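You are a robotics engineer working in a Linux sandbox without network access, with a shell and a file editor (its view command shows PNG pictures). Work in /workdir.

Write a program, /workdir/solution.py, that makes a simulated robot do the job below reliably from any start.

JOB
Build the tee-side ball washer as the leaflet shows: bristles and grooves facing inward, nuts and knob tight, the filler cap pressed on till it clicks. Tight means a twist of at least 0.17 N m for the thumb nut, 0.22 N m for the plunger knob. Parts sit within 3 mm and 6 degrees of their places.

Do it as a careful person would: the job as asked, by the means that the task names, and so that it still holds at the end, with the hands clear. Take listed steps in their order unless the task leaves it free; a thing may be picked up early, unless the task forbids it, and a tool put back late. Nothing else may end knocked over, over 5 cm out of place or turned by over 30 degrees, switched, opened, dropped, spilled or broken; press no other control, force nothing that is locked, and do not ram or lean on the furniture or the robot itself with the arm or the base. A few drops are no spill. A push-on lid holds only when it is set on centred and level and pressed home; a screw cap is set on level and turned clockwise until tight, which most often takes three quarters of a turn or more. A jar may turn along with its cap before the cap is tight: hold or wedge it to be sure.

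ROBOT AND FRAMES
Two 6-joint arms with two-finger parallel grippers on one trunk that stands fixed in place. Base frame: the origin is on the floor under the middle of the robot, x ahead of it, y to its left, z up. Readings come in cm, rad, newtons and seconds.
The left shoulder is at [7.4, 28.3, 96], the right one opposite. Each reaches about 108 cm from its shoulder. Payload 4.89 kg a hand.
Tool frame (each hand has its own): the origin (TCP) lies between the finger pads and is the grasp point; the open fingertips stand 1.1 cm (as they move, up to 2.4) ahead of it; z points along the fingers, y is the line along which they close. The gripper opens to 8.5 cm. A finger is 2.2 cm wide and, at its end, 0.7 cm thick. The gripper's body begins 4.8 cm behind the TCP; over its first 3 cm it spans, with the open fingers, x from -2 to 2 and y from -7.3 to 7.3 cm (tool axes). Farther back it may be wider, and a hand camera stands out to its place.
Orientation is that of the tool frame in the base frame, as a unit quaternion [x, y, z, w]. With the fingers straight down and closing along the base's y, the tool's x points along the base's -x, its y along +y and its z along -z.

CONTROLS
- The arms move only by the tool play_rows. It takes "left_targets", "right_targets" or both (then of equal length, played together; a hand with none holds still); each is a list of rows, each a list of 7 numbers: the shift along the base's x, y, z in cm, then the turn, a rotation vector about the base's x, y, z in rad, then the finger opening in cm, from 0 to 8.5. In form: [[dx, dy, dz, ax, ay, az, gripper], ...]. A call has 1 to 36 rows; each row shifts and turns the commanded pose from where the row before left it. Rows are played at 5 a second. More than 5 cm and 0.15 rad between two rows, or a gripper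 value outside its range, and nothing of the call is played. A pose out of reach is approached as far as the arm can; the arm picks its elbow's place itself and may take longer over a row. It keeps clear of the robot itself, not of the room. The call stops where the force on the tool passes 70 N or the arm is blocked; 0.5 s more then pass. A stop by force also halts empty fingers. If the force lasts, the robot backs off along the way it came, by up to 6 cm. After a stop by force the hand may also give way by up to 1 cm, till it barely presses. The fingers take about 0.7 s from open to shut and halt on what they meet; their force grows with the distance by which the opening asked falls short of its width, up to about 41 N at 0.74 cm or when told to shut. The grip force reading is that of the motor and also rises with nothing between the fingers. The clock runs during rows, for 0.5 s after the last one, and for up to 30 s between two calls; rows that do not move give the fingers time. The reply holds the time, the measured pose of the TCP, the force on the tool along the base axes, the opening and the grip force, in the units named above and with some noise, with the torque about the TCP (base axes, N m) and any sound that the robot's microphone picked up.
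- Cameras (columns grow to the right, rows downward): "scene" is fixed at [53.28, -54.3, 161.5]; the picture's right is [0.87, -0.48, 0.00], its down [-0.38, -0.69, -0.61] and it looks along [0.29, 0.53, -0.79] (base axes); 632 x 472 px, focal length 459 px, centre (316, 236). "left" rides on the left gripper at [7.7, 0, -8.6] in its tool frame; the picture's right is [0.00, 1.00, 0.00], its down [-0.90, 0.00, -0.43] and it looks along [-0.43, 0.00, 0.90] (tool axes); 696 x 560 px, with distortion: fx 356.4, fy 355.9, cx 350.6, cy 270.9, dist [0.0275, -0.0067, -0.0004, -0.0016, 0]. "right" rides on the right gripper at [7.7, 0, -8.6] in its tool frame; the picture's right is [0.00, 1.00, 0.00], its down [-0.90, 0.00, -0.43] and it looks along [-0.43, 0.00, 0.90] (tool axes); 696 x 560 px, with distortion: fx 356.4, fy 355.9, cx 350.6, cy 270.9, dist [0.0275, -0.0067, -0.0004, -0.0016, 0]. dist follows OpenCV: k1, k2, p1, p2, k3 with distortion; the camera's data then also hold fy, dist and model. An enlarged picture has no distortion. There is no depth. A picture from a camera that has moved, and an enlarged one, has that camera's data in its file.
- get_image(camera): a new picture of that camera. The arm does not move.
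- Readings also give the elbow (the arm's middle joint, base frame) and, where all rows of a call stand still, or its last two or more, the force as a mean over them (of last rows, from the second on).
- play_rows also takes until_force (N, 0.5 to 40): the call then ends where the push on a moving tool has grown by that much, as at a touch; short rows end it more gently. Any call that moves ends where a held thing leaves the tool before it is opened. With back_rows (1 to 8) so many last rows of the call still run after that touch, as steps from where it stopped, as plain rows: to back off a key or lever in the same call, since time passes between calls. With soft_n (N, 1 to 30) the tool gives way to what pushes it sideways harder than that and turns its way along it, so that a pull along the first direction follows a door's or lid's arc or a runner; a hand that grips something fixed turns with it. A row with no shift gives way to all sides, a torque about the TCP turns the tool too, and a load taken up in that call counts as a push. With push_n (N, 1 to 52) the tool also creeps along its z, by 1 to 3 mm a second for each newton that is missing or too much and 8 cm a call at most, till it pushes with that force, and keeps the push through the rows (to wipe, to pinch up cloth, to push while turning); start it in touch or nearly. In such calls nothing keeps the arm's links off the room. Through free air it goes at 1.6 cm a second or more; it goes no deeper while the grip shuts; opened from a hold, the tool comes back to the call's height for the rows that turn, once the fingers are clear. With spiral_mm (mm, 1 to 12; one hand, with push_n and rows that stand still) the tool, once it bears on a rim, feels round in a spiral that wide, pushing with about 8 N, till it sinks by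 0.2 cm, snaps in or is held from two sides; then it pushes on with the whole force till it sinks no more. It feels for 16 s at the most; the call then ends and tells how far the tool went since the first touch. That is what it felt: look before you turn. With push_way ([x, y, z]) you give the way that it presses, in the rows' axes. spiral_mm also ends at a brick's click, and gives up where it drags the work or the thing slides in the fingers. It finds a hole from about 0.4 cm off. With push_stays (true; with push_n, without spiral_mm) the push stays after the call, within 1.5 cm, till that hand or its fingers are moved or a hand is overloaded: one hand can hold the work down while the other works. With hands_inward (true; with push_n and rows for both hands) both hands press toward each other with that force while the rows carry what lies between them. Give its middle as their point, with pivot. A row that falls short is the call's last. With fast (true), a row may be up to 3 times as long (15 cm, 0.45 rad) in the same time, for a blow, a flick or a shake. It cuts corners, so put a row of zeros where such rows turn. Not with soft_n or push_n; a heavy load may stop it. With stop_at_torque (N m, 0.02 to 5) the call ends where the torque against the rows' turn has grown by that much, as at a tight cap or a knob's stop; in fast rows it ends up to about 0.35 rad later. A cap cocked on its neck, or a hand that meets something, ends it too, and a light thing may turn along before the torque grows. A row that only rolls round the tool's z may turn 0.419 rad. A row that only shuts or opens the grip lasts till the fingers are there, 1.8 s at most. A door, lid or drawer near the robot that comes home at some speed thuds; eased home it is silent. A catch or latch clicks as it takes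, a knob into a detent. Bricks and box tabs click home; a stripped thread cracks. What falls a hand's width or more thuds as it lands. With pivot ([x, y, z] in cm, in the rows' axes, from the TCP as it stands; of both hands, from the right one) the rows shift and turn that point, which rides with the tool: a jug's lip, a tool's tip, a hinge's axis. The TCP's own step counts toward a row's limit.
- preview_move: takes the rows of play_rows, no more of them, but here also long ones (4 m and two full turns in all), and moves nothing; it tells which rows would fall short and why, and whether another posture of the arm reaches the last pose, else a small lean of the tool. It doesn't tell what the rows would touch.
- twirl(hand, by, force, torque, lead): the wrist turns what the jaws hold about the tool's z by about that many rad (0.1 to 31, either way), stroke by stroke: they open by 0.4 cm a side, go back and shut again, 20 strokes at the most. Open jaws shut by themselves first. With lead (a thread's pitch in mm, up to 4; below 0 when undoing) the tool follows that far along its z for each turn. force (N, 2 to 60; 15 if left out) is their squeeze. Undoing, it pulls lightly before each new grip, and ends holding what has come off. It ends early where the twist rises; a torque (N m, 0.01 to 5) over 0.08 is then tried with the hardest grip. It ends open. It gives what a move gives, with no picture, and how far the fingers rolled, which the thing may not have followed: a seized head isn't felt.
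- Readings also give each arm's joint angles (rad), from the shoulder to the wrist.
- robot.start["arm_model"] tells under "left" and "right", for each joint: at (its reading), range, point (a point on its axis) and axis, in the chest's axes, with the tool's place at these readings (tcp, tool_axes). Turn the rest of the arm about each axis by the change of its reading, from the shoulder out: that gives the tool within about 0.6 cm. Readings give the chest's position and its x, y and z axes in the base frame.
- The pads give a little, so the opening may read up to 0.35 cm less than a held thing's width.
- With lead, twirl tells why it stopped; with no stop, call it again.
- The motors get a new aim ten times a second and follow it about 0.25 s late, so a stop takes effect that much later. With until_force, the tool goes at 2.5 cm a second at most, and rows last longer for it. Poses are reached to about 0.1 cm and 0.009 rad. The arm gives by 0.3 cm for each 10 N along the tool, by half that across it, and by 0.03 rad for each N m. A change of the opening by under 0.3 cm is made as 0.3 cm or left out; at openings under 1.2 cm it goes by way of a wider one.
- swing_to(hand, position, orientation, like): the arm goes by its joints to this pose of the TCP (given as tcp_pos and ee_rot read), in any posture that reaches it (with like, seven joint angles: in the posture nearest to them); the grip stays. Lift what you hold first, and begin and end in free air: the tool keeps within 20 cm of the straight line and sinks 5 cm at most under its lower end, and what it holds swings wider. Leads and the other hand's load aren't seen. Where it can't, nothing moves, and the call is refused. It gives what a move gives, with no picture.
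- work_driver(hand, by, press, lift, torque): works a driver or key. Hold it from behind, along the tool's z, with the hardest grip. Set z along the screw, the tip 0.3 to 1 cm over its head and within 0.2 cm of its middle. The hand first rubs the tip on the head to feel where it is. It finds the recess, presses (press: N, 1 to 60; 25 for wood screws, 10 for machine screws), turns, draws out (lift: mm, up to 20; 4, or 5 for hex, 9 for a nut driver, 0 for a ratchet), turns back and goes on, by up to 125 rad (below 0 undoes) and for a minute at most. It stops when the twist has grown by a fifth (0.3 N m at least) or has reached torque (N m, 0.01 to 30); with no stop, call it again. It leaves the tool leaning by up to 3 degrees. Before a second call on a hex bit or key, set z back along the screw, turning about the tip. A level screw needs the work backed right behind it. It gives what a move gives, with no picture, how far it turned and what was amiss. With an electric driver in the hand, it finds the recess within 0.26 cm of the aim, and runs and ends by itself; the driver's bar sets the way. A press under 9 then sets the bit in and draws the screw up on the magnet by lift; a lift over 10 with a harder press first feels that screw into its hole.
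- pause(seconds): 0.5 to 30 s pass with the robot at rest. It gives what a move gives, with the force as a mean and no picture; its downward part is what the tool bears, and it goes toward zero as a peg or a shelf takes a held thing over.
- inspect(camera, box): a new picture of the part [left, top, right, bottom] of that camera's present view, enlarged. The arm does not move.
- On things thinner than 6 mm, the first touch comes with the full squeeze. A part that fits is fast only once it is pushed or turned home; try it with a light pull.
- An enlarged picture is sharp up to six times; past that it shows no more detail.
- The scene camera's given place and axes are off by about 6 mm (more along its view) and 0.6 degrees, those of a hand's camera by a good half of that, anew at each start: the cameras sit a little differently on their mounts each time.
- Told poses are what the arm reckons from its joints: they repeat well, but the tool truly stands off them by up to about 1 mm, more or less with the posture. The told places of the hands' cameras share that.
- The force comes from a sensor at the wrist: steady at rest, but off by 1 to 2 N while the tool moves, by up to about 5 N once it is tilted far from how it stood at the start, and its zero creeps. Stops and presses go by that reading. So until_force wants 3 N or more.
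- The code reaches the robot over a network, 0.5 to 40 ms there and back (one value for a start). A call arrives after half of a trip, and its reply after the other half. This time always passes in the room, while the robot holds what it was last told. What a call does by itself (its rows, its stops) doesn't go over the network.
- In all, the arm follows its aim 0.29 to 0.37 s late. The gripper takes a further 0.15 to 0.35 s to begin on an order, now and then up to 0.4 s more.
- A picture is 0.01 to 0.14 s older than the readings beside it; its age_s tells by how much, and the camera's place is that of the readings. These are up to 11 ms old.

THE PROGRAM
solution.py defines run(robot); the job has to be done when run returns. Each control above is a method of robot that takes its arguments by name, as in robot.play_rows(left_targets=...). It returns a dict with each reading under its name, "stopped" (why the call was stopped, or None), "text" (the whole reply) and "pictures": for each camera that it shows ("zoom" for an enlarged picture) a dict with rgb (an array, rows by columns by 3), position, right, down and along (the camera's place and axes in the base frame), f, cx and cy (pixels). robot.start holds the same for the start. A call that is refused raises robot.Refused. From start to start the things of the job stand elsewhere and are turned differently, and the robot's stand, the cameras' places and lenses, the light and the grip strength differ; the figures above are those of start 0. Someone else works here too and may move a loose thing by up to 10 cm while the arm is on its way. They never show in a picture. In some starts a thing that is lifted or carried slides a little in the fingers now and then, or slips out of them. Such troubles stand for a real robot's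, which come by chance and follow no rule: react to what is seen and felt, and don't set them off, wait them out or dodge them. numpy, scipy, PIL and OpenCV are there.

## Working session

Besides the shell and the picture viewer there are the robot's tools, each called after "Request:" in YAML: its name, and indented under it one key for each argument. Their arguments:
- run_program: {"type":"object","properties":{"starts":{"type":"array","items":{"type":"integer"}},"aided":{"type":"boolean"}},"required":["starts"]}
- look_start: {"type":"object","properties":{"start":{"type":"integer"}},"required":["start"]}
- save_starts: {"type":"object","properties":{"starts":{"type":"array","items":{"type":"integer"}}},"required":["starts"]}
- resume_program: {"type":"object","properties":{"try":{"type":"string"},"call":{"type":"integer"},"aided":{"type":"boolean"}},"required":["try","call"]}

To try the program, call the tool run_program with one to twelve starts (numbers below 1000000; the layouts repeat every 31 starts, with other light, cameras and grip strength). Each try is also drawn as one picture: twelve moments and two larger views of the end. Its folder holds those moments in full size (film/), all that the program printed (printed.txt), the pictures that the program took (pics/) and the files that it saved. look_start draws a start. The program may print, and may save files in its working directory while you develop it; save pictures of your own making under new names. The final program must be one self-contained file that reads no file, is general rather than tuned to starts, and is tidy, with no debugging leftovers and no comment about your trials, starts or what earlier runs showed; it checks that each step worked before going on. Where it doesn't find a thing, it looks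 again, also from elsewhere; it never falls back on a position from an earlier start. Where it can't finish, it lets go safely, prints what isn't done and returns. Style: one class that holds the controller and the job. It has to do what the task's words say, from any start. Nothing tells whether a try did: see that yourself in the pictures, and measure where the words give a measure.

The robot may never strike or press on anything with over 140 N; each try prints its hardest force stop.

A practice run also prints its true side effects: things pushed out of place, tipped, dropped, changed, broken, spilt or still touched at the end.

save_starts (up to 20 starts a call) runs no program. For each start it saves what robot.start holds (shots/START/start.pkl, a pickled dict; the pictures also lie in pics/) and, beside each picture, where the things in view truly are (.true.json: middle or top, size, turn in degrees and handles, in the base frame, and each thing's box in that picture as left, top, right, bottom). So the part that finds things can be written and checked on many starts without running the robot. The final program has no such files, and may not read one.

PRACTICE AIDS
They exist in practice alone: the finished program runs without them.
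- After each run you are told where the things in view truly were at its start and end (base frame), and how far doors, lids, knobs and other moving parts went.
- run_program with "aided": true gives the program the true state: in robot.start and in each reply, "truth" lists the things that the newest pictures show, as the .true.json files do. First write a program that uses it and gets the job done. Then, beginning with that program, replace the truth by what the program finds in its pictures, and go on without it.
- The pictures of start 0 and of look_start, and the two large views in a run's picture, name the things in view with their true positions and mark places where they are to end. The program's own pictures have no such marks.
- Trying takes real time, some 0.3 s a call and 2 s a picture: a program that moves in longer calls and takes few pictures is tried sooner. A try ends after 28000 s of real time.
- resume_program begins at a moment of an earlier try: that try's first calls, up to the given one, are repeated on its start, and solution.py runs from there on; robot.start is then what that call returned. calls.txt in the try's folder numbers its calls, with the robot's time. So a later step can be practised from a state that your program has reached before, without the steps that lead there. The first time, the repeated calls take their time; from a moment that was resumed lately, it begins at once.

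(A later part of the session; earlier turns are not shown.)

```bash
cd /workdir; cat src/o_run.py; cat src/b_vision.py
```

```text
    # ------------------------------------------------------------ mishaps

    def back_off(self, hand):
        """Takes a hand up and away from whatever it is at; what it has lost is to be sought anew."""
        thing = hand.held
        self.play(hand, [])
        if thing and self.read(hand, 'opening') < 0.3:
            hand.held = None
            if thing.seat is None:
                thing.pose = self.tool(hand) @ thing.in_hand
                self.lose(thing)
            else:
                thing.pose, thing.state = self.tub.pose @ thing.seat, 'fitted'
        T = self.tool(hand)
        if hand.held:
            low = apply(T @ thing.in_hand, MODELS[thing.kind].corners)[:, 2].min()
            rise = 2.0 if thing.seat is None else max(0.0, BENCH + self.height() + 2.0 - low)
            self.play(hand, line(T, shifted(T, Z * rise), 0.5), until_force=20)
            thing.seat = None
        elif self.room(hand, T, gripper_boxes(WIDE), self.cloud()) < 2.2:
            if self.read(hand, 'opening') > hand.opening + 0.2:
                self.play(hand, [], self.read(hand, 'opening') + 0.8)
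            self.play(hand, line(T, shifted(T, -4 * T[:3, 2]), 0.5), until_force=15)

    def follow(self, views, stand):
        """Brings the place of the tub or of the brush block up to date, with what stands in it."""
        riders = [thing for thing in self.things if thing.state == ('fitted' if stand is self.tub else 'racked')]
        seen = fit(views, stand.kind, stand.pose, ON_BENCH, (0.4, 0.3, 0.2), self.others(stand))
        if seen.found < 0.5 or np.linalg.norm((seen.pose - stand.pose)[:3, 3]) > 0.5:
            T = self.standing(views, stand.kind, [t for t in self.others(stand, *riders) if t.state != 'loose'], 0.3)
            if T is not None:
                self.carry(stand, riders, min((T, T @ level(0, 0, 0, 180)),
                                              key=lambda T: np.linalg.norm(turn_between(stand.pose, T))))
        elif stand is self.block and not riders:
            return
        at = apply(stand.pose, Z * 2 * MODELS[stand.kind].middle[2])
        close = self.close_views(self.nearer_hand(at), at, 13, without=[stand, *riders])
        seen = fit(close, stand.kind, stand.pose, ON_BENCH, (1.0, 0.7, 0.5, 0.35) + FINE, self.others(stand))
        if seen.found > 0.45:
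            self.carry(stand, riders, seen.pose)

    def recover(self, keep):
        """Frees the hands after a mishap, save of a part to be kept, and looks at everything anew."""
        for hand in self.hands:
            self.back_off(hand)
        if self.block is None or self.block.kind == 'rack':
            return
        views = self.wide_views()
        self.follow(views, self.tub)
        self.follow(views, self.block)
        while self.lost:
            thing = self.lost.pop()
            self.hunt(thing.kind, apply(thing.pose, MODELS[thing.kind].middle))
        self.take_stock(views)
        for hand in self.hands:
            if hand.held and hand.held.kind != keep:
                self.set_down(hand)

    def persist(self, step, kind=None, *arguments):
        """Does a step, and does it again after a mishap."""
        trouble = None
        for attempt in range(8):
            try:
                if trouble:
                    self.recover(kind if attempt % 2 else None)
                return step(kind, *arguments) if kind else step()
            except (RuntimeError, self.robot.Refused) as error:
                trouble = error
                print(f'Trouble: {error}')
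        raise RuntimeError(trouble)

    # ------------------------------------------------------------ the job

    def build(self):
        done = 0
        try:
            self.persist(self.get_bearings)
            self.persist(self.bring_tub_near)
            for kind, seat in STEPS:
                self.persist(self.fit_part, kind, seat)
                done += 1
            print('The ball washer is built.')
        except RuntimeError as error:
            print(f'Giving up: {error}. Not done: ' + ', '.join(PARTS[kind].name for kind, _ in STEPS[done:]) + '.')
        for hand in self.hands:
            self.withdraw(hand)

    def withdraw(self, hand):
        """Leaves a hand empty and clear of the work."""
        for step in (self.back_off, lambda hand: hand.held and self.set_down(hand), self.park):
            try:
                step(hand)
            except (RuntimeError, self.robot.Refused) as error:
                print(f'Trouble: {error}')


def run(robot):
    Washer(robot).build()


# ---------------------------------------------------------------- pictures

ON_BENCH = (1, 1, 1e-4, 1e-5, 1e-5, 0.1)        # the spread of a thing that stands level on the bench
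SWELL = 0.012                                   # how far outlines may seem to lie outside or inside
FINE = (0.25, 0.15, 0.1, 0.07, 0.05, 0.04)      # how far from the model an edge is sought, round by round


def make_view(picture, mount):
    """A picture with its camera; mount.error is that camera's correction."""
    axes = np.array([picture['right'], picture['down'], picture['along']], float).T
    levels = [np.asarray(picture['rgb'], np.float32)]
    for _ in range(4):
        levels.append(cv2.pyrDown(levels[-1]))
    return Record(levels=levels, told=pose(picture['position'], Rotation.from_matrix(axes).as_matrix()),
                  mount=mount, f=np.array([picture['f'], picture.get('fy', picture['f'])], float),
                  centre=np.array([picture['cx'], picture['cy']]) - 0.5,
                  size=np.array(levels[0].shape[1::-1]), hidden=[], colours=None)


def camera_of(view):
    return view.told @ view.mount.error


def project(view, points):
    C = camera_of(view)
    q = (np.asarray(points, float) - C[:3, 3]) @ C[:3, :3]
    return q[..., :2] / np.maximum(q[..., 2:], 0.1) * view.f + view.centre


def rays(view, pixels):
    n = (np.asarray(pixels, float) - view.centre) / view.f
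    return unit(np.concatenate([n, np.ones_like(n[..., :1])], -1) @ camera_of(view)[:3, :3].T)


def at_height(view, pixels, z):
    eye, d = camera_of(view)[:3, 3], rays(view, pixels)
    return eye + d * (z - eye[2]) / np.minimum(d[..., 2:], -1e-3)


def sample(image, pixels):
    pixels = np.asarray(pixels, np.float32)
    return cv2.remap(image, pixels[..., 0], pixels[..., 1], cv2.INTER_LINEAR, borderMode=cv2.BORDER_REPLICATE)


def in_picture(view, pixels, border=3):
    return ((pixels > border) & (pixels < view.size - 1 - border)).all(-1)


def screened(points, eye, bodies):
    """Which points are hidden from the eye by the bodies: (solids, pose, margin) each."""
    hidden = np.zeros(len(points), bool)
    for solids, T, margin in bodies:
        start = (points - T[:3, 3]) @ T[:3, :3]
        way = (eye - T[:3, 3]) @ T[:3, :3] - start
        along = unit(way)
        for solid in solids:
            to = solid.middle - start
            aside = (to * to).sum(1) - np.maximum((to * along).sum(1), 0) ** 2
            near = np.flatnonzero((aside < (solid.radius + margin) ** 2) & ~hidden)
            if len(near):
                outside = start[near] @ solid.planes[:, :3].T + solid.planes[:, 3] - margin
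                rate = way[near] @ solid.planes[:, :3].T
                cut = -outside / np.where(abs(rate) < 1e-9, 1e-9, rate)
                enter = np.where(rate <= -1e-9, cut, 0).max(1).clip(0)
                leave = np.where(rate > -1e-9, cut, 1).min(1).clip(None, 1)
                hidden[near[enter < leave]] = True
    return hidden


def visible_edges(view, kind, T, others):
    """The model's edge samples that show in a view, and which of them are outlines."""
    shape, eye = MODELS[kind], camera_of(view)[:3, 3]
    edges = shape.edges
    to_eye = apply(inverse(T), eye) - edges[:, 0]
    front_1, front_2 = (to_eye * edges[:, 2]).sum(1) > 0, (to_eye * edges[:, 3]).sum(1) > 0
    outline = front_1 != front_2
    keep = outline | (front_1 & ((edges[:, 2] * edges[:, 3]).sum(1) < 0.6))
    edges, outline = edges[keep], outline[keep]
    points = apply(T, edges[:, 0])
    keep = in_picture(view, project(view, points))
    bodies = [(shape.solids, T, -0.025)] + view.hidden + [(MODELS[o.kind].solids, o.pose, 0.03) for o in others]
    keep[keep] = ~screened(points[keep], eye, bodies)
    return edges[keep], outline[keep]


def find_edges(view, points, directions, reach):
    """The strongest near edge across each sample: its pixel, its normal and its strength."""
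    pixels = project(view, points)
    along = unit(project(view, points + 0.01 * directions) - pixels)
    normal = along[:, ::-1] * (-1, 1)
    scale = view.f[0] / np.linalg.norm(points.mean(0) - camera_of(view)[:3, 3])
    reach = max(reach * scale, 2.0)
    octave = int(np.clip(np.log2(reach / 4), 0, 4))
    step = 0.5 * 2 ** octave
    count = int(reach / step) + 4
    across = np.arange(-count, count + 1) * step
    line = pixels[:, None] + across[None, :, None] * normal[:, None]
    profile = sum(sample(view.levels[octave], (line + k * step * along[:, None]) / 2 ** octave)
                  for k in (-3, 0, 3)) / 3
    slope = np.linalg.norm(gaussian_filter1d(profile, 1.4, axis=1, order=1), axis=2)
    peak = np.zeros_like(slope, bool)
    peak[:, 1:-1] = (slope[:, 1:-1] >= slope[:, :-2]) & (slope[:, 1:-1] > slope[:, 2:])
    merit = np.sqrt(slope) * peak * np.exp(-0.5 * (across / reach) ** 2) * (abs(across) <= reach)
    best, rows = merit.argmax(1).clip(1, len(across) - 2), np.arange(len(points))
    a, b, c = (slope[rows, best + k] for k in (-1, 0, 1))
    offset = across[best] + step * np.clip(0.5 * (a - c) / (a - 2 * b + c - 1e-9), -1, 1)
    return pixels + offset[:, None] * normal, along, b * (merit[rows, best] > 0), 1 / scale


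def fit(views, kind, T, spread, reaches, others=(), axes=np.eye(3), pivot=None, mount=None):
    """Fits a model's edges to the views.

    spread tells how far the pose may be off: three shifts and three turns, in the given axes and about
    the pivot. With a mount, that camera's correction is fitted too. The result has the pose, the share
    of the model's edges that were found, and their number.
    """
    T = T.copy()
    centre = MODELS[kind].middle if pivot is None else apply(inverse(T), pivot)
    stiffness = 1 / np.square(np.r_[spread, SWELL, [0.4] * 3, [0.008] * 3][:13 if mount else 7])
    gone = np.zeros(len(stiffness))
    for reach in reaches:
        about, slopes, gaps, noise, strong, chosen = apply(T, centre), [], [], [], [], []
        for view in views:
            edges, outline = visible_edges(view, kind, T, others)
            if reach > 0.08:
                edges, outline = edges[outline], outline[outline]
            if len(edges) < 4:
                continue
            points, C = apply(T, edges[:, 0]), camera_of(view)
            pixels, along, strength, pixel_size = find_edges(view, points, edges[:, 1] @ T[:3, :3].T, reach)
            normal = unit(np.cross(rays(view, pixels), rays(view, pixels + along)))
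            outward = np.sign(((edges[:, 2] + edges[:, 3]) @ T[:3, :3].T * normal).sum(1)) * outline
            slope = [normal @ axes, np.cross(points - about, normal) @ axes, outward[:, None]]
            if mount:
                slope += [-normal @ C[:3, :3], -np.cross(points - C[:3, 3], normal) @ C[:3, :3]]
            slopes.append(np.hstack(slope))
            gaps.append(((points - C[:3, 3]) * normal).sum(1))
            noise.append(np.full(len(points), 0.012 + 0.5 * pixel_size))
            strong.append(strength > 1.3)
            chosen.append(outline)
        if not slopes:
            return Record(pose=T, found=0.0, count=0, gap=1.0, evidence=0.0, creases=0.0)
        slopes, gaps, noise, strong, chosen = map(np.concatenate, (slopes, gaps, noise, strong, chosen))
        width, step = np.maximum(noise, reach / 4), np.zeros(len(gone))
        for _ in range(8):
            weight = strong * np.where(chosen, 1, 0.5) / (width ** 2 + (gaps + slopes @ step) ** 2) / 4
            step = -np.linalg.solve((slopes.T * weight) @ slopes + np.diag(stiffness),
                                    (slopes.T * weight) @ gaps + stiffness * gone)
        gone += step
        gone[6] = 0
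        T = shifted(turned(T, axes @ step[3:6], about), axes @ step[:3])
        if mount:
            mount.error = mount.error @ pose(step[7:10], step[10:])
    left = abs(gaps + slopes @ step)
    hit = strong & (left < 1.6 * noise)
    return Record(pose=T, found=float(hit[chosen].mean()) if chosen.any() else 0.0, count=int(chosen.sum()),
                  evidence=float((np.where(chosen, 1, 0.5) * (hit - 0.5)).sum() / len(views) / 60),
                  creases=float(hit[~chosen].mean()) if (~chosen).any() else 0.0,
                  gap=float(np.median(left[strong])) if strong.any() else 1.0)
```

```bash
cd /workdir; cat src/c_find.py; cat dev/tail.py dev/full.py dev/x6.py dev/v14.py dev/sub.py dev/L
```

```text
# ---------------------------------------------------------------- finding things

BENCH_COLOUR = np.array([78.0, 92.0, 112.0])


def ramp(value, start, end):
    return np.clip((value - start) / (end - start), 0, 1)


def bench_colour(view):
    """The colour that the bench has in a wide view."""
    grid = np.stack(np.meshgrid(np.arange(64.0, 100), np.arange(-45.0, 50), BENCH), -1).reshape(-1, 3)
    pixels = project(view, grid)
    colours = sample(view.levels[1], pixels[in_picture(view, pixels)][None] / 2)[0]
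    colour = np.median(colours, 0)
    for _ in range(3):
        off = np.log((colours + 8) / (colour + 8))
        colour = np.median(colours[np.ptp(off, axis=1) < np.percentile(np.ptp(off, axis=1), 60)], 0)
    return colour


def colours_of(view):
    """For each colour, how much each pixel has of it."""
    if view.colours is None:
        image = cv2.GaussianBlur(view.levels[0], (0, 0), 0.9) * (BENCH_COLOUR / view.mount.bench) + 8
        r, g, b = np.log(image).astype(np.float32).transpose(2, 0, 1)
        red, blue, light = r - g, b - (r + g) / 2, np.maximum(np.maximum(r, g), b) - np.float32(np.log(120))
        green = ramp(red + 0.65 * blue, -0.1, -0.2) * ramp(blue, -0.35, -0.2) * ramp(red, -0.15, -0.25)
        scarlet = ramp(red + 0.3 * blue, 0.17, 0.3)
        warm = ramp(blue, 0.02, -0.1) * (1 - scarlet) * (1 - green)
        gold = np.maximum(ramp(red + 0.33 * blue, -0.01, -0.07) * ramp(blue, -0.08, -0.2), ramp(blue, -0.55, -0.75))
        plain = (1 - green) * (1 - scarlet) * (1 - warm)
        black = plain * ramp(light + 3 * blue, 0.12, -0.18) * ramp(light, -0.15, -0.35)
        white = (1 - green) * (1 - scarlet) * ramp(light - 2 * blue.clip(0), 0.0, 0.2) * ramp(blue, -0.2, -0.1) \
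            * ramp(red, 0.07, 0.02)
        deep_blue = ramp(blue, 0.38, 0.5)
        view.colours = dict(green=green, red=scarlet, gold=warm * gold, black=black,
                            wood=warm * (1 - gold) * (1 - white), white=white, blue=deep_blue,
                            bench=plain * (1 - black) * (1 - white) * (1 - deep_blue) * ramp(blue, 0.08, 0.14))
    return view.colours


def paint(canvas, to_pixels, solids, T, value=1):
    for solid in solids:
        outline = cv2.convexHull((to_pixels(apply(T, solid.corners)) * 16).astype(np.int32))
        cv2.fillConvexPoly(canvas, outline, value, cv2.LINE_8, 4)
    return canvas


def blocked(view, others=()):
    """The pixels that the fingers or the other things take up."""
    canvas = np.zeros(view.size[::-1], np.uint8)
    for solids, T, _ in view.hidden + [(MODELS[o.kind].solids, o.pose, 0) for o in others]:
        if (apply(inverse(camera_of(view)) @ T, solids[0].corners)[:, 2] > 0.5).all():
            paint(canvas, lambda points: project(view, points).clip(-2000, 2000), solids, T)
    return cv2.dilate(canvas, np.ones((3, 3))) > 0


def contrast_template(mask, rim):
    """Weights that give the mean inside a mask less the mean in a band around it."""
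    band = cv2.dilate(mask, cv2.getStructuringElement(cv2.MORPH_ELLIPSE, (2 * rim + 1,) * 2)) - mask
    return (mask / max(mask.sum(), 1) - band / max(band.sum(), 1)).astype(np.float32)


CELL, CORNER, CELLS = 0.2, np.array([48.0, -80.0]), (380, 800)      # the plan: rows along x, columns along y


def cell_place(cells):
    return CORNER + CELL * np.asarray(cells, float)


def place_cell(points):
    return ((np.asarray(points)[..., :2] - CORNER) / CELL).round().astype(int).clip(0, np.array(CELLS) - 1)


def plan_map(views, colour, z, others=()):
    """The bench from above: how much of a colour the views see at height z."""
    total, count = np.zeros(CELLS, np.float32), np.zeros(CELLS, np.float32)
    for view in views:
        C = camera_of(view)
        lens = np.array([[view.f[0], 0, view.centre[0]], [0, view.f[1], view.centre[1]], [0, 0, 1]])
        H = lens @ C[:3, :3].T @ np.array([CELL * Y, CELL * X, (*CORNER, z) - C[:3, 3]]).T
        free = (~blocked(view, others)).astype(np.float32)
        layers = np.dstack([colours_of(view)[colour] * free, free])
        layers = cv2.warpPerspective(layers.astype(np.float32), H, CELLS[::-1],
                                     flags=cv2.INTER_LINEAR | cv2.WARP_INVERSE_MAP)
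        total += layers[..., 0]
        count += layers[..., 1]
    return total / np.maximum(count, 0.5)


def largest_region(mask):
    """The convex hull of the largest patch of a mask, as a mask."""
    contours = cv2.findContours(mask.astype(np.uint8), cv2.RETR_EXTERNAL, cv2.CHAIN_APPROX_SIMPLE)[0]
    region = np.zeros(mask.shape, np.uint8)
    if contours:
        cv2.fillConvexPoly(region, cv2.convexHull(max(contours, key=cv2.contourArea)), 1)
    return region > 0


def morph(mask, operation, size):
    shape = cv2.getStructuringElement(cv2.MORPH_ELLIPSE, (int(size / CELL) | 1,) * 2)
    return cv2.morphologyEx(mask.astype(np.uint8), operation, shape) > 0


def surroundings(views, others):
    """The usable bench top, and points on what stays put: the leaflet and the low wooden stands."""
    plain = plan_map(views, 'bench', BENCH, others) > 0.7
    (x0, y0), (x1, y1) = place_cell((68, -45)), place_cell((100, 50))
    rows = np.flatnonzero(morph(plain[:, y0:y1].mean(1, keepdims=True) > 0.3, cv2.MORPH_OPEN, 2.0))
    columns = np.flatnonzero(morph(plain[x0:x1].mean(0, keepdims=True) > 0.7, cv2.MORPH_OPEN, 2.0))
    bench = np.zeros(CELLS, bool)
    bench[rows.min(initial=x0):rows.max(initial=x1), columns.min(initial=y0):columns.max(initial=y1)] = True
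    white = (plan_map(views, 'white', BENCH, others) > 0.45) & bench
    white[:place_cell((92, 0))[0]] = False
    leaflet = largest_region(morph(white, cv2.MORPH_CLOSE, 2.0))
    columns = np.flatnonzero(leaflet.any(0))[::4]
    foot = ring(cell_place(np.c_[leaflet.argmax(0)[columns], columns]), BENCH)
    bench &= ~np.maximum.accumulate(leaflet, 0)
    wood = (plan_map(views, 'wood', BENCH + 1, others) > 0.55) & morph(bench, cv2.MORPH_ERODE, 1.5)
    wood = morph(wood, cv2.MORPH_OPEN, 0.6)
    count, labels = cv2.connectedComponents(wood.astype(np.uint8))
    wood &= (np.bincount(labels.ravel(), minlength=count) * CELL ** 2 > 2.0)[labels]
    board = largest_region(morph(wood, cv2.MORPH_OPEN, 4.0))
    if board.any():
        corners = cv2.boxPoints(cv2.minAreaRect(cv2.findNonZero(board.astype(np.uint8))))
        board = cv2.fillConvexPoly(np.zeros(CELLS, np.uint8), corners.round().astype(np.int32), 1) > 0
    cloud = [foot + (0.3 * h, 0, h) for h in np.arange(0, 32.0, 0.8)]
    for mask, height in ((board, 1.0), (wood & ~morph(board, cv2.MORPH_DILATE, 1.5), 1.2)):
        cells = np.argwhere(mask)
        rim = ~morph(mask, cv2.MORPH_ERODE, 0.6)[mask]
        cloud.append(ring(cell_place(cells[rim | (cells % 2 == 0).all(1)]), BENCH + height))
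        cloud.append(ring(cell_place(cells[rim]), BENCH + height / 2))
    return Record(top=bench, cloud=np.concatenate(cloud))


def coloured(kind):
    return [solid for solid in MODELS[kind].solids if solid.colour == PARTS[kind].colour]


def resting(kind, rotation, at):
    """The pose of a thing that lies on the bench, turned so, with its middle over a place."""
    shape = MODELS[kind]
    T = pose(turn=rotation[:3, :3])
    return shifted(T, np.r_[at[:2] - apply(T, shape.middle)[:2], BENCH - apply(T, shape.corners)[:, 2].min()])


def sightings(views, kind, area, others=()):
    """Likely poses of a kind of thing in the wide views, each with a score, the best first."""
    part, shape = PARTS[kind], MODELS[kind]
    plan = plan_map(views, part.colour, BENCH + part.seen_at, others)
    size = int((shape.radius + 1.5) / CELL)
    best, poses, which = np.full(CELLS, -1, np.float32), [], np.zeros(CELLS, int)
    for degrees in [0] if part.round else range(0, 360 if kind == 'rack' else 180, 6):
        poses.append(resting(kind, level(0, 0, 0, degrees) @ part.rests[0], np.zeros(2)))
        tops = [s for s in coloured(kind) if apply(poses[-1], s.corners)[:, 2].max() > BENCH + part.seen_at - 1.5]
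        mask = paint(np.zeros((2 * size + 1,) * 2, np.uint8), lambda p: p[:, 1::-1] / CELL + size, tops, poses[-1])
        score = cv2.filter2D(plan, -1, contrast_template(mask, 4))
        which[score > best], best = len(poses) - 1, np.maximum(best, score)
    best[~area] = -1
    found = []
    while len(found) < 8 and best.max() > 0.15:
        cell = np.unravel_index(best.argmax(), CELLS)
        found.append((float(best[cell]), shifted(poses[which[cell]], (*cell_place(cell), 0))))
        cv2.circle(best, (int(cell[1]), int(cell[0])), int(min(4, 1.6 * np.median(shape.half)) / CELL), -1, -1)
    return found


def silhouette_search(views, kind, near, slack, rotations, heights, others):
    """For each rotation, the pose near a place at which the thing's outline best fits its colour."""
    shape, solids = MODELS[kind], coloured(kind)
    cell = max(shape.radius / 28, 0.07)
    rim = max(2, int(0.45 / cell))
    size = int(1.25 * shape.radius / cell) + rim + 1
    span = np.arange(-slack, slack + 1e-6, max(cell, slack / 14))
    grid = np.stack(np.meshgrid(near[0] + span, near[1] + span, heights), -1).reshape(-1, 3)
    middle, crops = grid.mean(0), []
    for view in views:
        centre = project(view, middle)
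        scale = cell * view.f[0] / (apply(inverse(camera_of(view)), middle)[2])
        if scale <= 0 or not in_picture(view, centre, -10):
            continue
        shifts = ((project(view, grid) - centre) / scale).round().astype(int)
        reach = abs(shifts).max()
        amount = np.where(blocked(view, others), 0.4, colours_of(view)[PARTS[kind].colour]).astype(np.float32)
        warp = np.c_[np.eye(2) * scale, centre - (size + reach) * scale]
        crop = cv2.warpAffine(cv2.GaussianBlur(amount, (0, 0), 0.4 * scale), warp, (2 * (size + reach) + 1,) * 2,
                              flags=cv2.INTER_LINEAR | cv2.WARP_INVERSE_MAP, borderValue=0.4)
        crops.append((view, centre, scale, crop, shifts + reach))
    found = []
    for R in rotations if crops else ():
        T, score = shifted(R, middle - apply(R, shape.middle)), 0
        for view, centre, scale, crop, shifts in crops:
            mask = np.zeros((2 * size + 1,) * 2, np.uint8)
            to_eye = apply(inverse(T), camera_of(view)[:3, 3]) - solids[0].middle
            before = [s for s in shape.solids if not s.colour and (s.middle - solids[0].middle)[1] * to_eye[1] > 0]
            for group, value in ((solids, 1), (before, 0)):
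                paint(mask, lambda p: (project(view, p) - centre) / scale + size, group, T, value)
            match = cv2.matchTemplate(crop, contrast_template(mask, rim), cv2.TM_CCORR)
            score = score + match[shifts[:, 1], shifts[:, 0]] / len(crops)
        bottom = grid[:, 2] - middle[2] + apply(T, shape.corners)[:, 2].min()
        score = score - 0.5 * (BENCH - 0.15 - bottom).clip(0)
        found.append((float(score.max()), shifted(T, grid[score.argmax()] - middle)))
    return sorted(found, key=lambda item: -item[0])


def attitudes(kind, sort):
    """Groups of rotations for a thing that lies 'flat', is 'leaning' or has 'tumbled' anyhow."""
    part = PARTS[kind]
    turns = [level(0, 0, 0, degrees) for degrees in range(0, 360, 15 if part.round else 5)]
    if sort == 'flat':
        return [distinct(kind, [turn @ rest for turn in turns]) for rest in part.rests]
    if sort == 'leaning':
        return [distinct(kind, [turn @ lean @ rest for lean in part.leans for turn in turns])
                for rest in part.rests if part.leans]
    k = np.arange(260) + 0.5
    rise, heading = 1 - k / 130, k * np.pi * (3 - np.sqrt(5))
    axes = np.c_[np.sqrt(1 - rise ** 2)[:, None] * np.c_[np.cos(heading), np.sin(heading)], rise]
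    return [[pose(turn=swing(Z, axis)) @ turn for axis in axes for turn in turns[::99 if part.round else 4]]]


def same_colour(kind, things):
    return [thing for thing in things if PARTS[thing.kind].colour == PARTS[kind].colour]


def recognise(views, kind, guess, slack, others, sorts, hints=()):
    """The pose of a loose thing near a guess, from two or more views; None if it isn't there."""
    part, shape = PARTS[kind], MODELS[kind]
    near, anywhere, results = apply(guess, shape.middle), 'tumbled' in sorts, []

    def refine(T, overlap, tilt, reaches):
        result = fit(views, kind, T, (0.5, 0.5, 0.5, tilt, tilt, max(tilt, 0.15)), reaches + FINE, others)
        sunk = max(0.0, BENCH - 0.08 - apply(result.pose, shape.corners)[:, 2].min())
        result.merit = result.evidence - sunk + 0.3 * overlap + 0.05 * (tilt < 0.01) - 9 * (result.count < 15)
        result.overlap = overlap
        results.append(result)
        return result.pose

    for sort in sorts:
        found, chosen = [], []
        for rotations in attitudes(kind, sort):
            lift = [apply(resting(kind, R, near), shape.middle)[2] for R in rotations[::3]]
            heights = near[2] + np.linspace(-slack, slack, 13) if anywhere else np.arange(min(lift), max(lift) + 1.3, 0.25)
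            found += silhouette_search(views, kind, near, slack, rotations, heights,
                                       same_colour(kind, others) if anywhere else others)
        for overlap, T in sorted(found, key=lambda item: -item[0]):
            if overlap > 0.25 and len(chosen) < 2 * len(sorts) - 1 and all(apart(kind, T, U) > 12 for _, U in chosen):
                chosen.append((overlap, T))
        for overlap, T in chosen:
            for twin in part.twins:
                start = turned(T, T[:3, :3] @ twin, apply(T, shape.middle))
                refine(start, overlap, 0.15, (0.35,))
                if sort == 'tumbled':
                    refine(start, overlap, 0.3, (0.9, 0.7, 0.5, 0.35))
                elif len(sorts) > 1 and sort == 'flat':
                    refine(refine(start, overlap, 1e-4, (0.7, 0.5, 0.35)), overlap, 0.15, ())
        for T in hints if sort == 'flat' else ():
            refine(T, chosen[0][0] if chosen else 0.3, 0.005, (0.35,))
        best = max(results, key=lambda result: result.merit, default=None)
        if best and best.found > 0.85 and best.overlap > 0.55 and not anywhere:
            break
    return best if best and best.found > 0.6 and best.count >= 15 else None


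def colour_share(view, kind, T, others):
    """How much of what should show of a thing has its colour."""
    points = apply(T, np.concatenate([skin(solid, 0.2) for solid in coloured(kind)]))
    bodies = [(MODELS[kind].solids, T, -0.04)] + view.hidden + [(MODELS[o.kind].solids, o.pose, 0.03) for o in others]
    points = points[in_picture(view, project(view, points))][:30000]
    pixels = project(view, points[~screened(points, camera_of(view)[:3, 3], bodies)])
    return float(sample(colours_of(view)[PARTS[kind].colour], pixels[None]).mean()) if len(pixels) else 0.0


def glimpses(views, kind, at, area, others):
    """Points in the space around a place where the views agree on a thing's colour, the likeliest first."""
    step, span = 0.5, np.arange(-17, 17, 0.5)
    grid = np.stack(np.meshgrid(at[0] + span, at[1] + span, BENCH + np.arange(0.25, 20, step), indexing='ij'), -1)
    points, votes = grid.reshape(len(span) ** 2, -1, 3), []
    for view in views:
        pixels = project(view, points)
        masked = sample(blocked(view, same_colour(kind, others)).astype(np.float32), pixels) > 0
        amount = sample(colours_of(view)[PARTS[kind].colour], pixels)
        votes.append((np.sign(amount - 0.4) * (in_picture(view, pixels) & ~masked)).ravel())
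    points, votes = points.reshape(-1, 3), np.array(votes)
    agreed = ((votes > 0).sum(0) >= 2) & area[tuple(place_cell(points).T)]
    bodies = [(MODELS[o.kind].solids, o.pose, 0.1) for o in others]
    for view, vote in zip(views, votes):
        vote[agreed] *= ~screened(points[agreed], camera_of(view)[:3, 3], bodies)
    agreed &= ((votes > 0).sum(0) >= 2) & (votes >= 0).all(0)
    labels = label(agreed.reshape(grid.shape[:3]), np.ones((3, 3, 3)))[0].ravel()
    bulk = sum(ConvexHull(solid.corners).volume for solid in coloured(kind))
    misfit = abs(np.log((np.bincount(labels)[1:] * step ** 3) / (1.5 * bulk)))
    return [points[labels == k + 1].mean(0) for k in np.argsort(misfit) if misfit[k] < 2.5]


def settled(kind, T):
    """A measured pose, made exact where the thing lies flat on the bench or on the board."""
    shape = MODELS[kind]
    up = max((*T[:3, :3].T, *-T[:3, :3].T), key=lambda axis: axis[2])
    flat = turned(T, swing(up, Z), apply(T, shape.middle))
    height = apply(flat, shape.corners)[:, 2].min() - BENCH
    if np.radians(angle(up, Z)) * shape.radius < 0.16 and abs(height - round(height)) < 0.22 and height < 1.5:
        return shifted(flat, Z * (round(height) - height))
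    return T


def apart(kind, A, B):
    """The angle between two attitudes of a thing, not counting turns that leave its outline alike."""
    part = PARTS[kind]
    twins = [B[:3, :3] @ pose(turn=twin)[:3, :3] for twin in (*part.twins, *part.alike)]
    if part.round:
        return min(angle(A[:3, 2], R[:, 2]) for R in twins)
    return min(np.degrees(np.arccos(np.clip(((A[:3, :3] * R).sum() - 1) / 2, -1, 1))) for R in twins)


def distinct(kind, rotations):
    """The rotations without those that give the same outline as an earlier one."""
    part, seen, kept = PARTS[kind], set(), []
    for R in rotations:
        forms = [R @ pose(turn=twin) for twin in (*part.twins, *part.alike)]
        keys = [tuple((form[:3, 2:3] if part.round else form[:3, :3]).round(2).ravel() + 0.0) for form in forms]
        if keys[0] not in seen:
            kept.append(R)
        seen.update(keys)
    return kept


# ================= dev tail
import pickle, time, traceback, json
np.set_printoptions(precision=3, suppress=True, linewidth=200)
T0 = time.time()
LOG = open('log.txt', 'w')
def log(*a):
    print(f'[{W.robot.n} {W.reading["clock"]:.0f}s/{time.time()-T0:.0f}]', *a, file=LOG, flush=True)
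def ps(T): return f"{T[:3,3].round(2)} yaw {yaw_of(T):.1f} tilt {angle(T[:3,2],Z):.1f}"
def fs(r): return 'None' if r is None else f"{ps(r.pose)} found {r.found:.2f} n {r.count} cr {r.creases:.2f} ev {r.evidence:.2f} ov {getattr(r,'overlap',0):.2f}"
def extra(r):
    t = ' | '.join(l for l in r['text'].split('\n') if l and not l.startswith(('left', 'right', 'clock', 'chest', 'truth', 'picture')))
    if 'changed by as much as was asked' in t: t = t[:17] + ' TOUCH ' + ' '.join(t.split('|')[1:])
    return t[:500]
def state(hand):
    r = W.reading; h = hand.name
    return f"{r[h+'_tcp_pos']} F {r[h+'_force']} T {r[h+'_ft_torque']} op {r[h+'_opening']} gf {r[h+'_grip_force']} {extra(r)}"
class Proxy:
    def __init__(s, robot, n): s.r = robot; s.n = n; s.start = robot.start; s.Refused = robot.Refused; s.truth = {}
    def __getattr__(s, name):
        f = getattr(s.r, name)
        def g(**kw):
            out = f(**kw); s.n += 1
            opts = {k: v for k, v in kw.items() if not k.endswith('targets')}
            if name in ('inspect', 'get_image'):
                if out.get('truth'): s.truth = out['truth']
            elif out.get('stopped') or (opts and 'until_force' not in opts) or extra(out):
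                W.reading = out
                h = kw.get('hand') or ('left' if 'left_targets' in kw else 'right')
                log('   >', name.replace('play_rows', 'rows'), h[0], *(f'{k}={v}' for k, v in opts.items() if k != 'hand'), state(W.left if h == 'left' else W.right))
            return out
        return g
def save_state(tag):
    d = {k: v for k, v in W.__dict__.items() if k not in ('robot', 'reading')}
    pickle.dump((d, W.reading | {'pictures': None}), open(f'state_{W.robot.n}.pkl', 'wb')); log('SAVED', tag)
def wrap(name, before=None, after=None):
    f = getattr(Washer, name)
    def g(self, *a, **k):
        if before: before(self, *a, **k)
        t = time.process_time()
        try: r = f(self, *a, **k)
        except Exception as e:
            log('   EXC in', name, repr(e)); raise
        if after: after(self, r, time.process_time() - t, *a, **k)
        return r
    setattr(Washer, name, g)
_fit = fit
VIEWS = []
def fit(views, kind, T, *a, **k):
    r = _fit(views, kind, T, *a, **k)
    if len(views) == 1 and not (len(a) > 3 and a[1][0] > 0.5):
        log('   fit', kind, views[0].n, f'{r.pose[:3,3].round(2)} y{yaw_of(r.pose):.1f} f{r.found:.2f} n{r.count} d', (r.pose[:3, 3] - T[:3, 3]).round(2), np.degrees(turn_between(T, r.pose)).round(1))
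        pickle.dump(([(v.n, v.mount, v.hidden) for v in views], kind, T, a, k, r), open(f'fit_{views[-1].n}_{kind}.pkl', 'wb'))
    return r
_recognise = recognise
def recognise(views, kind, *a, **k):
    t = time.process_time(); r = _recognise(views, kind, *a, **k)
    if len(a[3])>1:
        log('   recognise', kind, [v.n for v in views], fs(r), f'{time.process_time()-t:.1f}s')
        pickle.dump(([(v.n, v.mount, v.hidden) for v in views], kind, None, a, k, r), open(f'rec_{views[-1].n}_{kind}.pkl', 'wb'))
    return r
def _tag(self, r, t, *a, **k): r.n = self.robot.n
wrap('look', after=_tag)
wrap('calibrate', after=lambda s, r, t, hand, *a: log('calibrate', hand.name, fs(r), hand.mount.error[:3, 3], turn_between(np.eye(4), hand.mount.error) * 1000))
def _stock(s, r, t, views):
    pickle.dump(([(v.n, v.mount, v.hidden) for v in views], s.things, s.bench), open(f'stock_{s.robot.n}.pkl', 'wb'))
    log(f'stock {t:.1f}s', [v.n for v in views], '; '.join(f"{x.kind} {apply(x.pose, MODELS[x.kind].middle).round(1)} {yaw_of(x.pose):.0f}/{angle(x.pose[:3,2],Z):.0f}" for x in s.things if x.state in ('loose', 'standing')))
wrap('take_stock', after=_stock)
def begin(robot, resume=None):
    global W
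    if resume:
        W = Washer.__new__(Washer); d, reading = pickle.load(open(resume, 'rb')); W.__dict__.update(d)
        W.robot = Proxy(robot, int(resume.split('_')[-1][:-4])); W.reading = reading; relink(W)
    else:
        W = Washer(Proxy(robot, 0))
    return W
def _pick(r):
    return 'None' if r is None else f"{r.hand.name} tool {ps(r.tool)} w {r.hold.width} op {r.opening} cost {r.cost:.1f} then {({k:(ps(v) if np.ndim(v)==2 else round(float(v),2)) for k,v in vars(r.then).items()})}"
_picks = picks
def picks(hands, thing, *a):
    t = time.process_time(); r = _picks(hands, thing, *a); log('  picks', thing.kind, _pick(r), f'{time.process_time()-t:.1f}s'); return r
wrap('take', after=lambda s, r, t, thing, pick: log('  took', thing.kind, state(pick.hand)))
wrap('measure_load', after=lambda s, r, t, hand: log('  in_hand', hand.held.in_hand[:3, 3], np.degrees(hand.held.in_hand[:3, 2]).round(1), 'op', s.read(hand, 'opening')))
wrap('best_stand', after=lambda s, r, t: log('stand', s.tub.pose[:2, 3], '->', r.place, [x.kind for x in r.in_way], f'cost {r.cost:.1f} {t:.1f}s'))

KIND={'washer tub':'tub','lid gasket':'gasket','washer cover':'cover','splash bumper':'bumper','thumb nut':'nut','plunger knob':'knob','ball paddle':'paddle','guide rail':'rail','brush strip':'strip','filler cap':'cap'}
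def true_off(kind, T):
    c = apply(T, MODELS[kind].middle)
    ts = [t for t in W.robot.truth if KIND.get(t['name']) == kind] if isinstance(W.robot.truth, list) else []
    if not ts: return ''
    t = min(ts, key=lambda t: np.linalg.norm(t['centre'] - c))
    return f"TRUE-EST {(t['centre'] - c).round(2)} yaw {t['yaw']} tilt {t['tilt']} (est {yaw_of(T):.1f} {angle(T[:3,2],Z):.1f})"
wrap('measure_load', after=lambda s, r, t, hand: log('   load', true_off(hand.held.kind, s.tool(hand) @ hand.held.in_hand)))
wrap('gauge', after=lambda s, r, t, hand, thing: log(f'  gauge {thing.kind} {r:.2f}', true_off(thing.kind, thing.pose)))
wrap('fit_part', before=lambda s, kind, seat: log('STEP', kind), after=lambda s, r, t, kind, seat: save_state('done ' + kind))
wrap('fetch', after=lambda s, r, t, *a: save_state('fetched'))
wrap('put_on', after=lambda s, r, t, *a: save_state('put on'))
wrap('get_bearings', after=lambda s, r, t: save_state('bearings'))
wrap('bring_tub_near', after=lambda s, r, t: save_state('near'))
wrap('recover', before=lambda s, keep: (log('TROUBLE', LAST[0][-300:]), save_state('trouble')))
LAST = ['']
for _n in ('fit_part', 'get_bearings', 'bring_tub_near', 'recover'):
    def _mk(f):
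        def g(*a, **k):
            try: return f(*a, **k)
            except Exception as e: LAST[0] = repr(e) + ' @ ' + ' < '.join(x.name for x in traceback.extract_tb(e.__traceback__)[::-1] if x.name != 'g'); raise
        return g
    setattr(Washer, _n, _mk(getattr(Washer, _n)))
def relink(w):
    for t in w.things:
        if getattr(t, 'seat', None) is not None or t.state == 'fitted':
            ref = t.seat if getattr(t, 'seat', None) is not None else inverse(w.tub.pose) @ t.pose
            t.seat = min((s for k, s in STEPS if k == t.kind), key=lambda s: np.linalg.norm(s[:3, 3] - ref[:3, 3]))
        else: t.seat = None
        if t.kind == 'block': w.block = t
    w.__dict__.setdefault('clicks', 0); w.__dict__.setdefault('covered', bool(w.fitted('cover')))
def steps(w, which):
    try:
        for k in which: w.persist(w.fit_part, *STEPS[k])
    except Exception: log(traceback.format_exc())

wrap('hunt', after=lambda s, r, t, kind, place: log('  hunt', kind, place[:2].round(0), 'None' if r is None else f'{r.state} {ps(r.pose)} ' + true_off(kind, r.pose), f'{t:.0f}s'))
wrap('locate', after=lambda s, r, t, thing: r and log('  located', thing.kind, true_off(thing.kind, thing.pose)))
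_glimpses = glimpses
def glimpses(views, kind, *a):
    r = _glimpses(views, kind, *a); log('   glimpses', [v.n for v in views], np.round(r[:3], 1).tolist())
    pickle.dump(([(v.n, v.mount, v.hidden) for v in views], kind, None, a, {}, r), open(f'gli_{views[-1].n}_{kind}.pkl', 'wb'))
    return r
def run(robot):
    w=begin(robot)
    try: w.build()
    except Exception: log(traceback.format_exc()); print('CRASH')
DROP = Record(plan=None, moves=0)
_move = Washer.move
def move(self, hand, poses, opening=None, **o):
    if hand.held and DROP.plan and len(poses) > 1:
        if DROP.moves == DROP.plan[0]:
            k = max(1, int(len(poses) * DROP.plan[1])); DROP.plan = None
            _move(self, hand, poses[:k], opening, **o)
            self.play(hand, [], hand.held.hold.width + 0.7); self.play(hand, [self.tool(hand)] * 3); self.play(hand, [], 0)
            log('DROPPED', hand.held.kind, 'move', DROP.moves, (self.tool(hand) @ hand.held.in_hand)[:3, 3].round(1))
            raise RuntimeError('let fall')
        DROP.moves += 1
    _move(self, hand, poses, opening, **o)
Washer.move = move
def rehearse(robot, lists):
    w = begin(robot)
    rng = np.random.default_rng(int(abs(robot.start['left_tcp_pos'][0] * 1000 + robot.start['right_tcp_pos'][1] * 100)))
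    try:
        w.persist(w.get_bearings); w.persist(w.bring_tub_near)
        for k, drop in lists[rng.integers(len(lists))]:
            DROP.plan, DROP.moves = ((rng.choice(3, p=(.25, .6, .15)), rng.uniform(.3, 1)) if drop else None), 0
            try: w.persist(w.fit_part, *STEPS[k]); log('RESULT ok', STEPS[k][0])
            except RuntimeError as e:
                log('RESULT FAILED', STEPS[k][0], e)
                for hand in w.hands: w.withdraw(hand)
                if k in (6, 7, 8) and len(lists) > 1: break
    except Exception: log(traceback.format_exc()); print('CRASH')
def run(robot):
    import builtins; builtins.print = lambda *a, **k: _print(*a, **k) if k.get('file') else None
    rehearse(robot, [[(0, 1), (2, 1), (4, 1), (6, 1)], [(4, 1), (1, 1), (6, 1), (14, 1), (15, 1)], [(7, 1), (8, 1), (9, 1), (13, 1), (10, 1)]])
_print = print
exec(open('/workdir/dev/lib.py').read())
def load(f):
    W=Washer.__new__(Washer); d,r=pickle.load(open(f,'rb')); W.__dict__.update(d); W.reading=r; return W
if __name__=='__main__':
    W=load('runs/021_start2/state_387.pkl'); hand=W.right; thing=hand.held
    way=parking(hand, thing.kind, thing.in_hand, thing.hold, thing.pose, W.free_spots(thing), W.cloud())
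    goal=shifted(way.rest, Z*(way.lift+2))@inverse(thing.in_hand); start=W.tool(hand)
    print(ps(start),roll_of(hand,start),ps(goal),roll_of(hand,goal),goal[:3,2],start[:3,2])
    boxes=gripper_boxes(2.28); cloud=W.cloud()
    for h in (0,85,100,115):
        corners = [start, *(drawn_in(hand, shifted(T, Z * (h - T[2, 3]))) for T in (start, goal) if T[2, 3] < h), goal]
        print(h,[(int(posture(hand,T[:3,3],T[:3,2]).stretch),round(roll_of(hand,T),1),round(W.room(hand,T,boxes,cloud),1)) for a,b in zip(corners,corners[1:]) for T in glide(hand,a,b,8,.5)])
def sub(f,a,b):
    f='/workdir/'+f; s=open(f).read(); assert s.count(a)==1,(f,s.count(a),a); open(f,'w').write(s.replace(a,b))
def swap(f,a,b,new):
    f='/workdir/'+f; s=open(f).read(); i=s.index(a); j=s.index(b,i+1) if b else len(s); open(f,'w').write(s[:i]+new+s[j:])
A,B,C,D,P,M,N,O='src/a_geometry.py src/b_vision.py src/c_find.py src/d_arm.py src/e_plan.py src/m_core.py src/n_job.py src/o_run.py'.split()
#!/bin/bash
awk -v a=$2 -v b=$3 '{n=substr($1,2)+0} n>=a&&n<=b' /workdir/runs/$1*/log.txt | grep -v "SAVED\|EXC in" | sed -E 's/^\[([0-9]+) [0-9]+s\/[0-9]+\] +/\1 /; s/  +/ /g; s/([0-9]\.[0-9]{3})[0-9]+/\1/g' | cut -c1-${4:-190}
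```

```bash
cd /workdir; dev/L 022_start21 35 60; cat dev/lib.py | head -60; ls runs/022_start21 | head -40
```

```text
37 recognise cover [35, 37] [65.43 -4.5 74.04] yaw -86.4 tilt 0.6 found 0.95 n 434 cr 0.91 ev 2.02 ov 0.69 1.1s
37 located cover TRUE-EST [-0.01 -0. -0. ] yaw -86.0 tilt 0 (est -86.4 0.0)
37 picks cover right tool [65.41 -4.5 77.3 ] yaw -176.4 tilt 180.0 w 7.58 op 8.5 cost 5.5 then {'rest': '[ 72. -40. 74.] yaw -86.4 tilt 0.0', 'lift': 0.0, 'cost': 3.71} 2.4s
39 fit cover 39 [65.39 -4.51 74. ] y-86.4 f0.85 n201 d [-0.03 -0.02 0. ] [ 0.1 -0.4 0. ]
42 took cover [65.39, -4.51, 79.83] F [0.6, -0.9, -2.8] T [0.12, 0.08, -0.01] op 7.6 gf 27.7 
43 fit cover 43 [65.41 -4.47 76.48] y-86.4 f0.84 n182 d [-0.01 0.03 0. ] [0.1 0.1 0.1]
43 fit cover 43 [65.41 -4.47 76.48] y-86.4 f0.84 n182 d [-0.01 0.03 0. ] [0.1 0.1 0.1]
43 fit cover 43 [65.4 -4.47 76.51] y-86.4 f0.83 n182 d [-0.02 0.03 0.04] [0.1 0.3 0.1]
43 fit cover 43 [65.4 -4.47 76.5 ] y-86.4 f0.84 n182 d [-0.02 0.03 0.33] [0.1 0.2 0.1]
43 fit cover 43 [65.46 -4.47 75.74] y-86.7 f0.48 n180 d [ 0.04 0.04 -0.13] [ 0.1 -1.9 -0.1]
43 fit cover 43 [65.58 -4.46 75.62] y-86.4 f0.54 n180 d [0.15 0.04 0.05] [ 0.1 -2.4 0.2]
43 fit cover 43 [65.49 -4.51 75.28] y-87.3 f0.43 n182 d [ 0.06 -0.01 0.01] [-0.1 1.2 -0.7]
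43 fit cover 43 [65.44 -4.47 75.1 ] y-86.5 f0.38 n183 d [0.02 0.03 0.13] [ 0.1 -1.4 0.1]
43 fit cover 43 [65.47 -4.52 74.65] y-86.5 f0.37 n196 d [ 0.05 -0.02 -0.03] [ 0.1 -0.5 0.1]
43 fit cover 43 [65.33 -4.54 74.37] y-86.4 f0.38 n197 d [-0.09 -0.04 0. ] [0. 0.9 0.1]
43 fit cover 43 [65.34 -4.45 74.1 ] y-86.9 f0.38 n196 d [-0.08 0.05 0.03] [ 0.1 -1.2 -0.3]
43 fit cover 43 [65.39 -4.49 73.85] y-87.3 f0.39 n199 d [-0.03 0.01 0.08] [-0.2 1.5 -0.7]
43 fit cover 43 [65.41 -4.49 73.62] y-86.5 f0.35 n199 d [-0.01 0.01 0.15] [-0.1 1.3 0. ]
43 in_hand [0.008 0.032 3.354] [ -0.1 -0.1 -57.3] op 7.6
43 load TRUE-EST [-0. -0.02 0.02] yaw -86.0 tilt 0 (est -86.4 0.5)
47 stand [87.675 19.463] -> [69. 6.] ['bumper', 'cap'] cost 7.3 0.0s
52 recognise bumper [50, 52] [84.13 8.21 73.96] yaw 176.1 tilt 0.0 found 1.00 n 132 cr 0.00 ev 0.55 ov 0.79 0.4s
52 located bumper TRUE-EST [-0.03 -0.11 -0.05] yaw 176.0 tilt 0 (est 176.1 0.0)
52 picks bumper left tool [83.4 8.26 76.61] yaw 176.1 tilt 140.0 w 2.8 op 4.8 cost 5.9 then {'rest': '[68.8 28.8 74. ] yaw 176.1 tilt 0.0', 'lift': 0.01, 'cost': 2.57} 1.9s
52 TROUBLE RuntimeError('the left hand has no free way') @ route < go < travel < take < bring_near < bring_tub_near
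import glob,json,sys,time,pickle
src=''.join(open(f).read() for f in sorted(glob.glob('/workdir/src/[a-y]_*.py')))
exec(compile(src,'main','exec'))
np.set_printoptions(precision=3,suppress=True,linewidth=170)
def loadpic(png):
    j=json.load(open(png[:-4]+'.json')); j['rgb']=cv2.imread(png)[:,:,::-1].copy(); return j
def overlay(view,items,k=1,others=()):
    im=cv2.resize(view.levels[0].astype(np.uint8)[:,:,::-1],None,fx=k,fy=k,interpolation=cv2.INTER_CUBIC)
    for kind,T in items:
        e,o=visible_edges(view,kind,T,others)
        for u,oo in zip((project(view,apply(T,e[:,0]))+.5)*k-.5,o):
            cv2.circle(im,(int(u[0]*16),int(u[1]*16)),18,(255,0,255) if oo else (255,255,0),-1,cv2.LINE_AA,4)
    return im
def mont(ims,cols,name,scale=1):
    ims=[cv2.resize(i,None,fx=scale,fy=scale,interpolation=cv2.INTER_AREA if scale<1 else cv2.INTER_CUBIC) for i in ims]
    h=max(i.shape[0] for i in ims);w=max(i.shape[1] for i in ims)
    M=np.zeros((((len(ims)+cols-1)//cols)*h,cols*w,3),np.uint8)
    for k,i in enumerate(ims): M[(k//cols)*h:(k//cols)*h+i.shape[0],(k%cols)*w:(k%cols)*w+i.shape[1]]=i
    cv2.imwrite(name,M)
def truth(s):
    seen={}
    for c in ['scene','left','right']:
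        for t in json.load(open(f'/workdir/shots/{s%31}/pics/000_{c}.true.json'))['things']:
            seen.setdefault((t['name'],tuple(t['centre'])),t)
    return list(seen.values())
def ps(T): return f"{T[:3,3]} yaw {yaw_of(T):.2f} tilt {angle(T[:3,2],Z):.2f}"
CC=dict(green=(0,200,0),red=(0,0,255),brass=(0,255,255),black=(255,0,255),wood=(30,70,140),white=(255,255,255),blue=(255,128,0),bench=(70,70,70))
def classimg(v):
    c=colours_of(v); return np.clip(sum(c[k][...,None]*np.array(x) for k,x in CC.items()),0,255).astype(np.uint8)
KIND={'washer tub':'tub','lid gasket':'gasket','washer cover':'cover','splash bumper':'bumper','thumb nut':'nut','plunger knob':'knob','ball paddle':'paddle','guide rail':'rail','brush strip':'strip','filler cap':'cap'}
def survey_set(run):
    M=[Record(error=np.eye(4)),Record(error=np.eye(4))]
    V=[make_view(loadpic(f),M[i%2]) for i,f in enumerate(sorted(glob.glob(f'{run}/pics/*zoom.png'))[:4])]
    for v in V: v.hidden=[([convex(c) for c in gripper_boxes(8.5).corners[5:]],v.told@inverse(CAMERA),0.06)]
    for k in (0,1): M[k].bench=np.mean([bench_colour(v) for v in V[k::2]],0)
    return V
def getview(run,n,mount,hidden):
    v=make_view(loadpic(f'{run}/pics/{n:03d}_zoom.png'),mount); v.hidden=hidden; v.n=n; return v
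def getrec(f):
    run=f.rsplit('/',1)[0]; vs,kind,T,a,k,r=pickle.load(open(f,'rb'))
    return [getview(run,*x) for x in vs],kind,T,a,k,r
def crop(im,view,kind,T,k=1,m=1.25):
    uv=(project(view,apply(T,MODELS[kind].corners))+.5)*k; c=(uv.min(0)+uv.max(0))/2; r=(uv.max(0)-uv.min(0)).max()/2*m
    return cv2.warpAffine(im,np.c_[np.eye(2)*r/160,c-r],(320,320),flags=cv2.INTER_LINEAR|cv2.WARP_INVERSE_MAP)
def tile(view,kind,T,others=(),size=320,m=1.25):
    uv=project(view,apply(T,MODELS[kind].corners)); c=(uv.min(0)+uv.max(0))/2; r=(uv.max(0)-uv.min(0)).max()/2*m; k=size/2/r
    im=cv2.warpAffine(view.levels[0].astype(np.uint8)[:,:,::-1],np.c_[np.eye(2)/k,c-r],(size,size),flags=cv2.INTER_CUBIC|cv2.WARP_INVERSE_MAP)
    e,o=visible_edges(view,kind,T,others)
    for u,oo in zip((project(view,apply(T,e[:,0]))-c+r)*k,o): cv2.circle(im,(int(u[0]*16),int(u[1]*16)),14,(255,0,255) if oo else (255,255,0),-1,cv2.LINE_AA,4)
    cv2.putText(im,f'{getattr(view,"n","")} {kind}',(3,14),0,.5,(255,255,255)); return im
def fs(r): return 'None' if r is None else f"{ps(r.pose)} found {r.found:.2f} n {r.count} cr {r.creases:.2f} ev {r.evidence:.2f} ov {getattr(r,'overlap',0):.2f}"
def picfile(run,n):
    calls=[int(l.split()[0]) for l in open(f'{run}/calls.txt') if l.split()[-1]=='inspect']
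    fs_=sorted(glob.glob(f'{run}/pics/*_zoom.png'),key=lambda f:int(f.split('/')[-1].split('_')[0]))
    return fs_[calls.index(n)-len(calls)]
def getview(run,n,mount,hidden):
    v=make_view(loadpic(picfile(run,n)),mount); v.hidden=hidden; v.n=n; return v
calls.txt
film
film.png
fit_39_cover.pkl
fit_43_cover.pkl
log.txt
pics
printed.txt
rec_115_bumper.pkl
rec_136_bumper.pkl
rec_157_bumper.pkl
rec_178_bumper.pkl
rec_199_bumper.pkl
rec_37_cover.pkl
rec_52_bumper.pkl
rec_73_bumper.pkl
rec_94_bumper.pkl
solution.py
state_115.pkl
state_136.pkl
state_157.pkl
state_178.pkl
state_32.pkl
state_52.pkl
state_73.pkl
state_94.pkl
stock_111.pkl
stock_132.pkl
stock_153.pkl
stock_174.pkl
stock_195.pkl
stock_32.pkl
stock_69.pkl
stock_90.pkl
```

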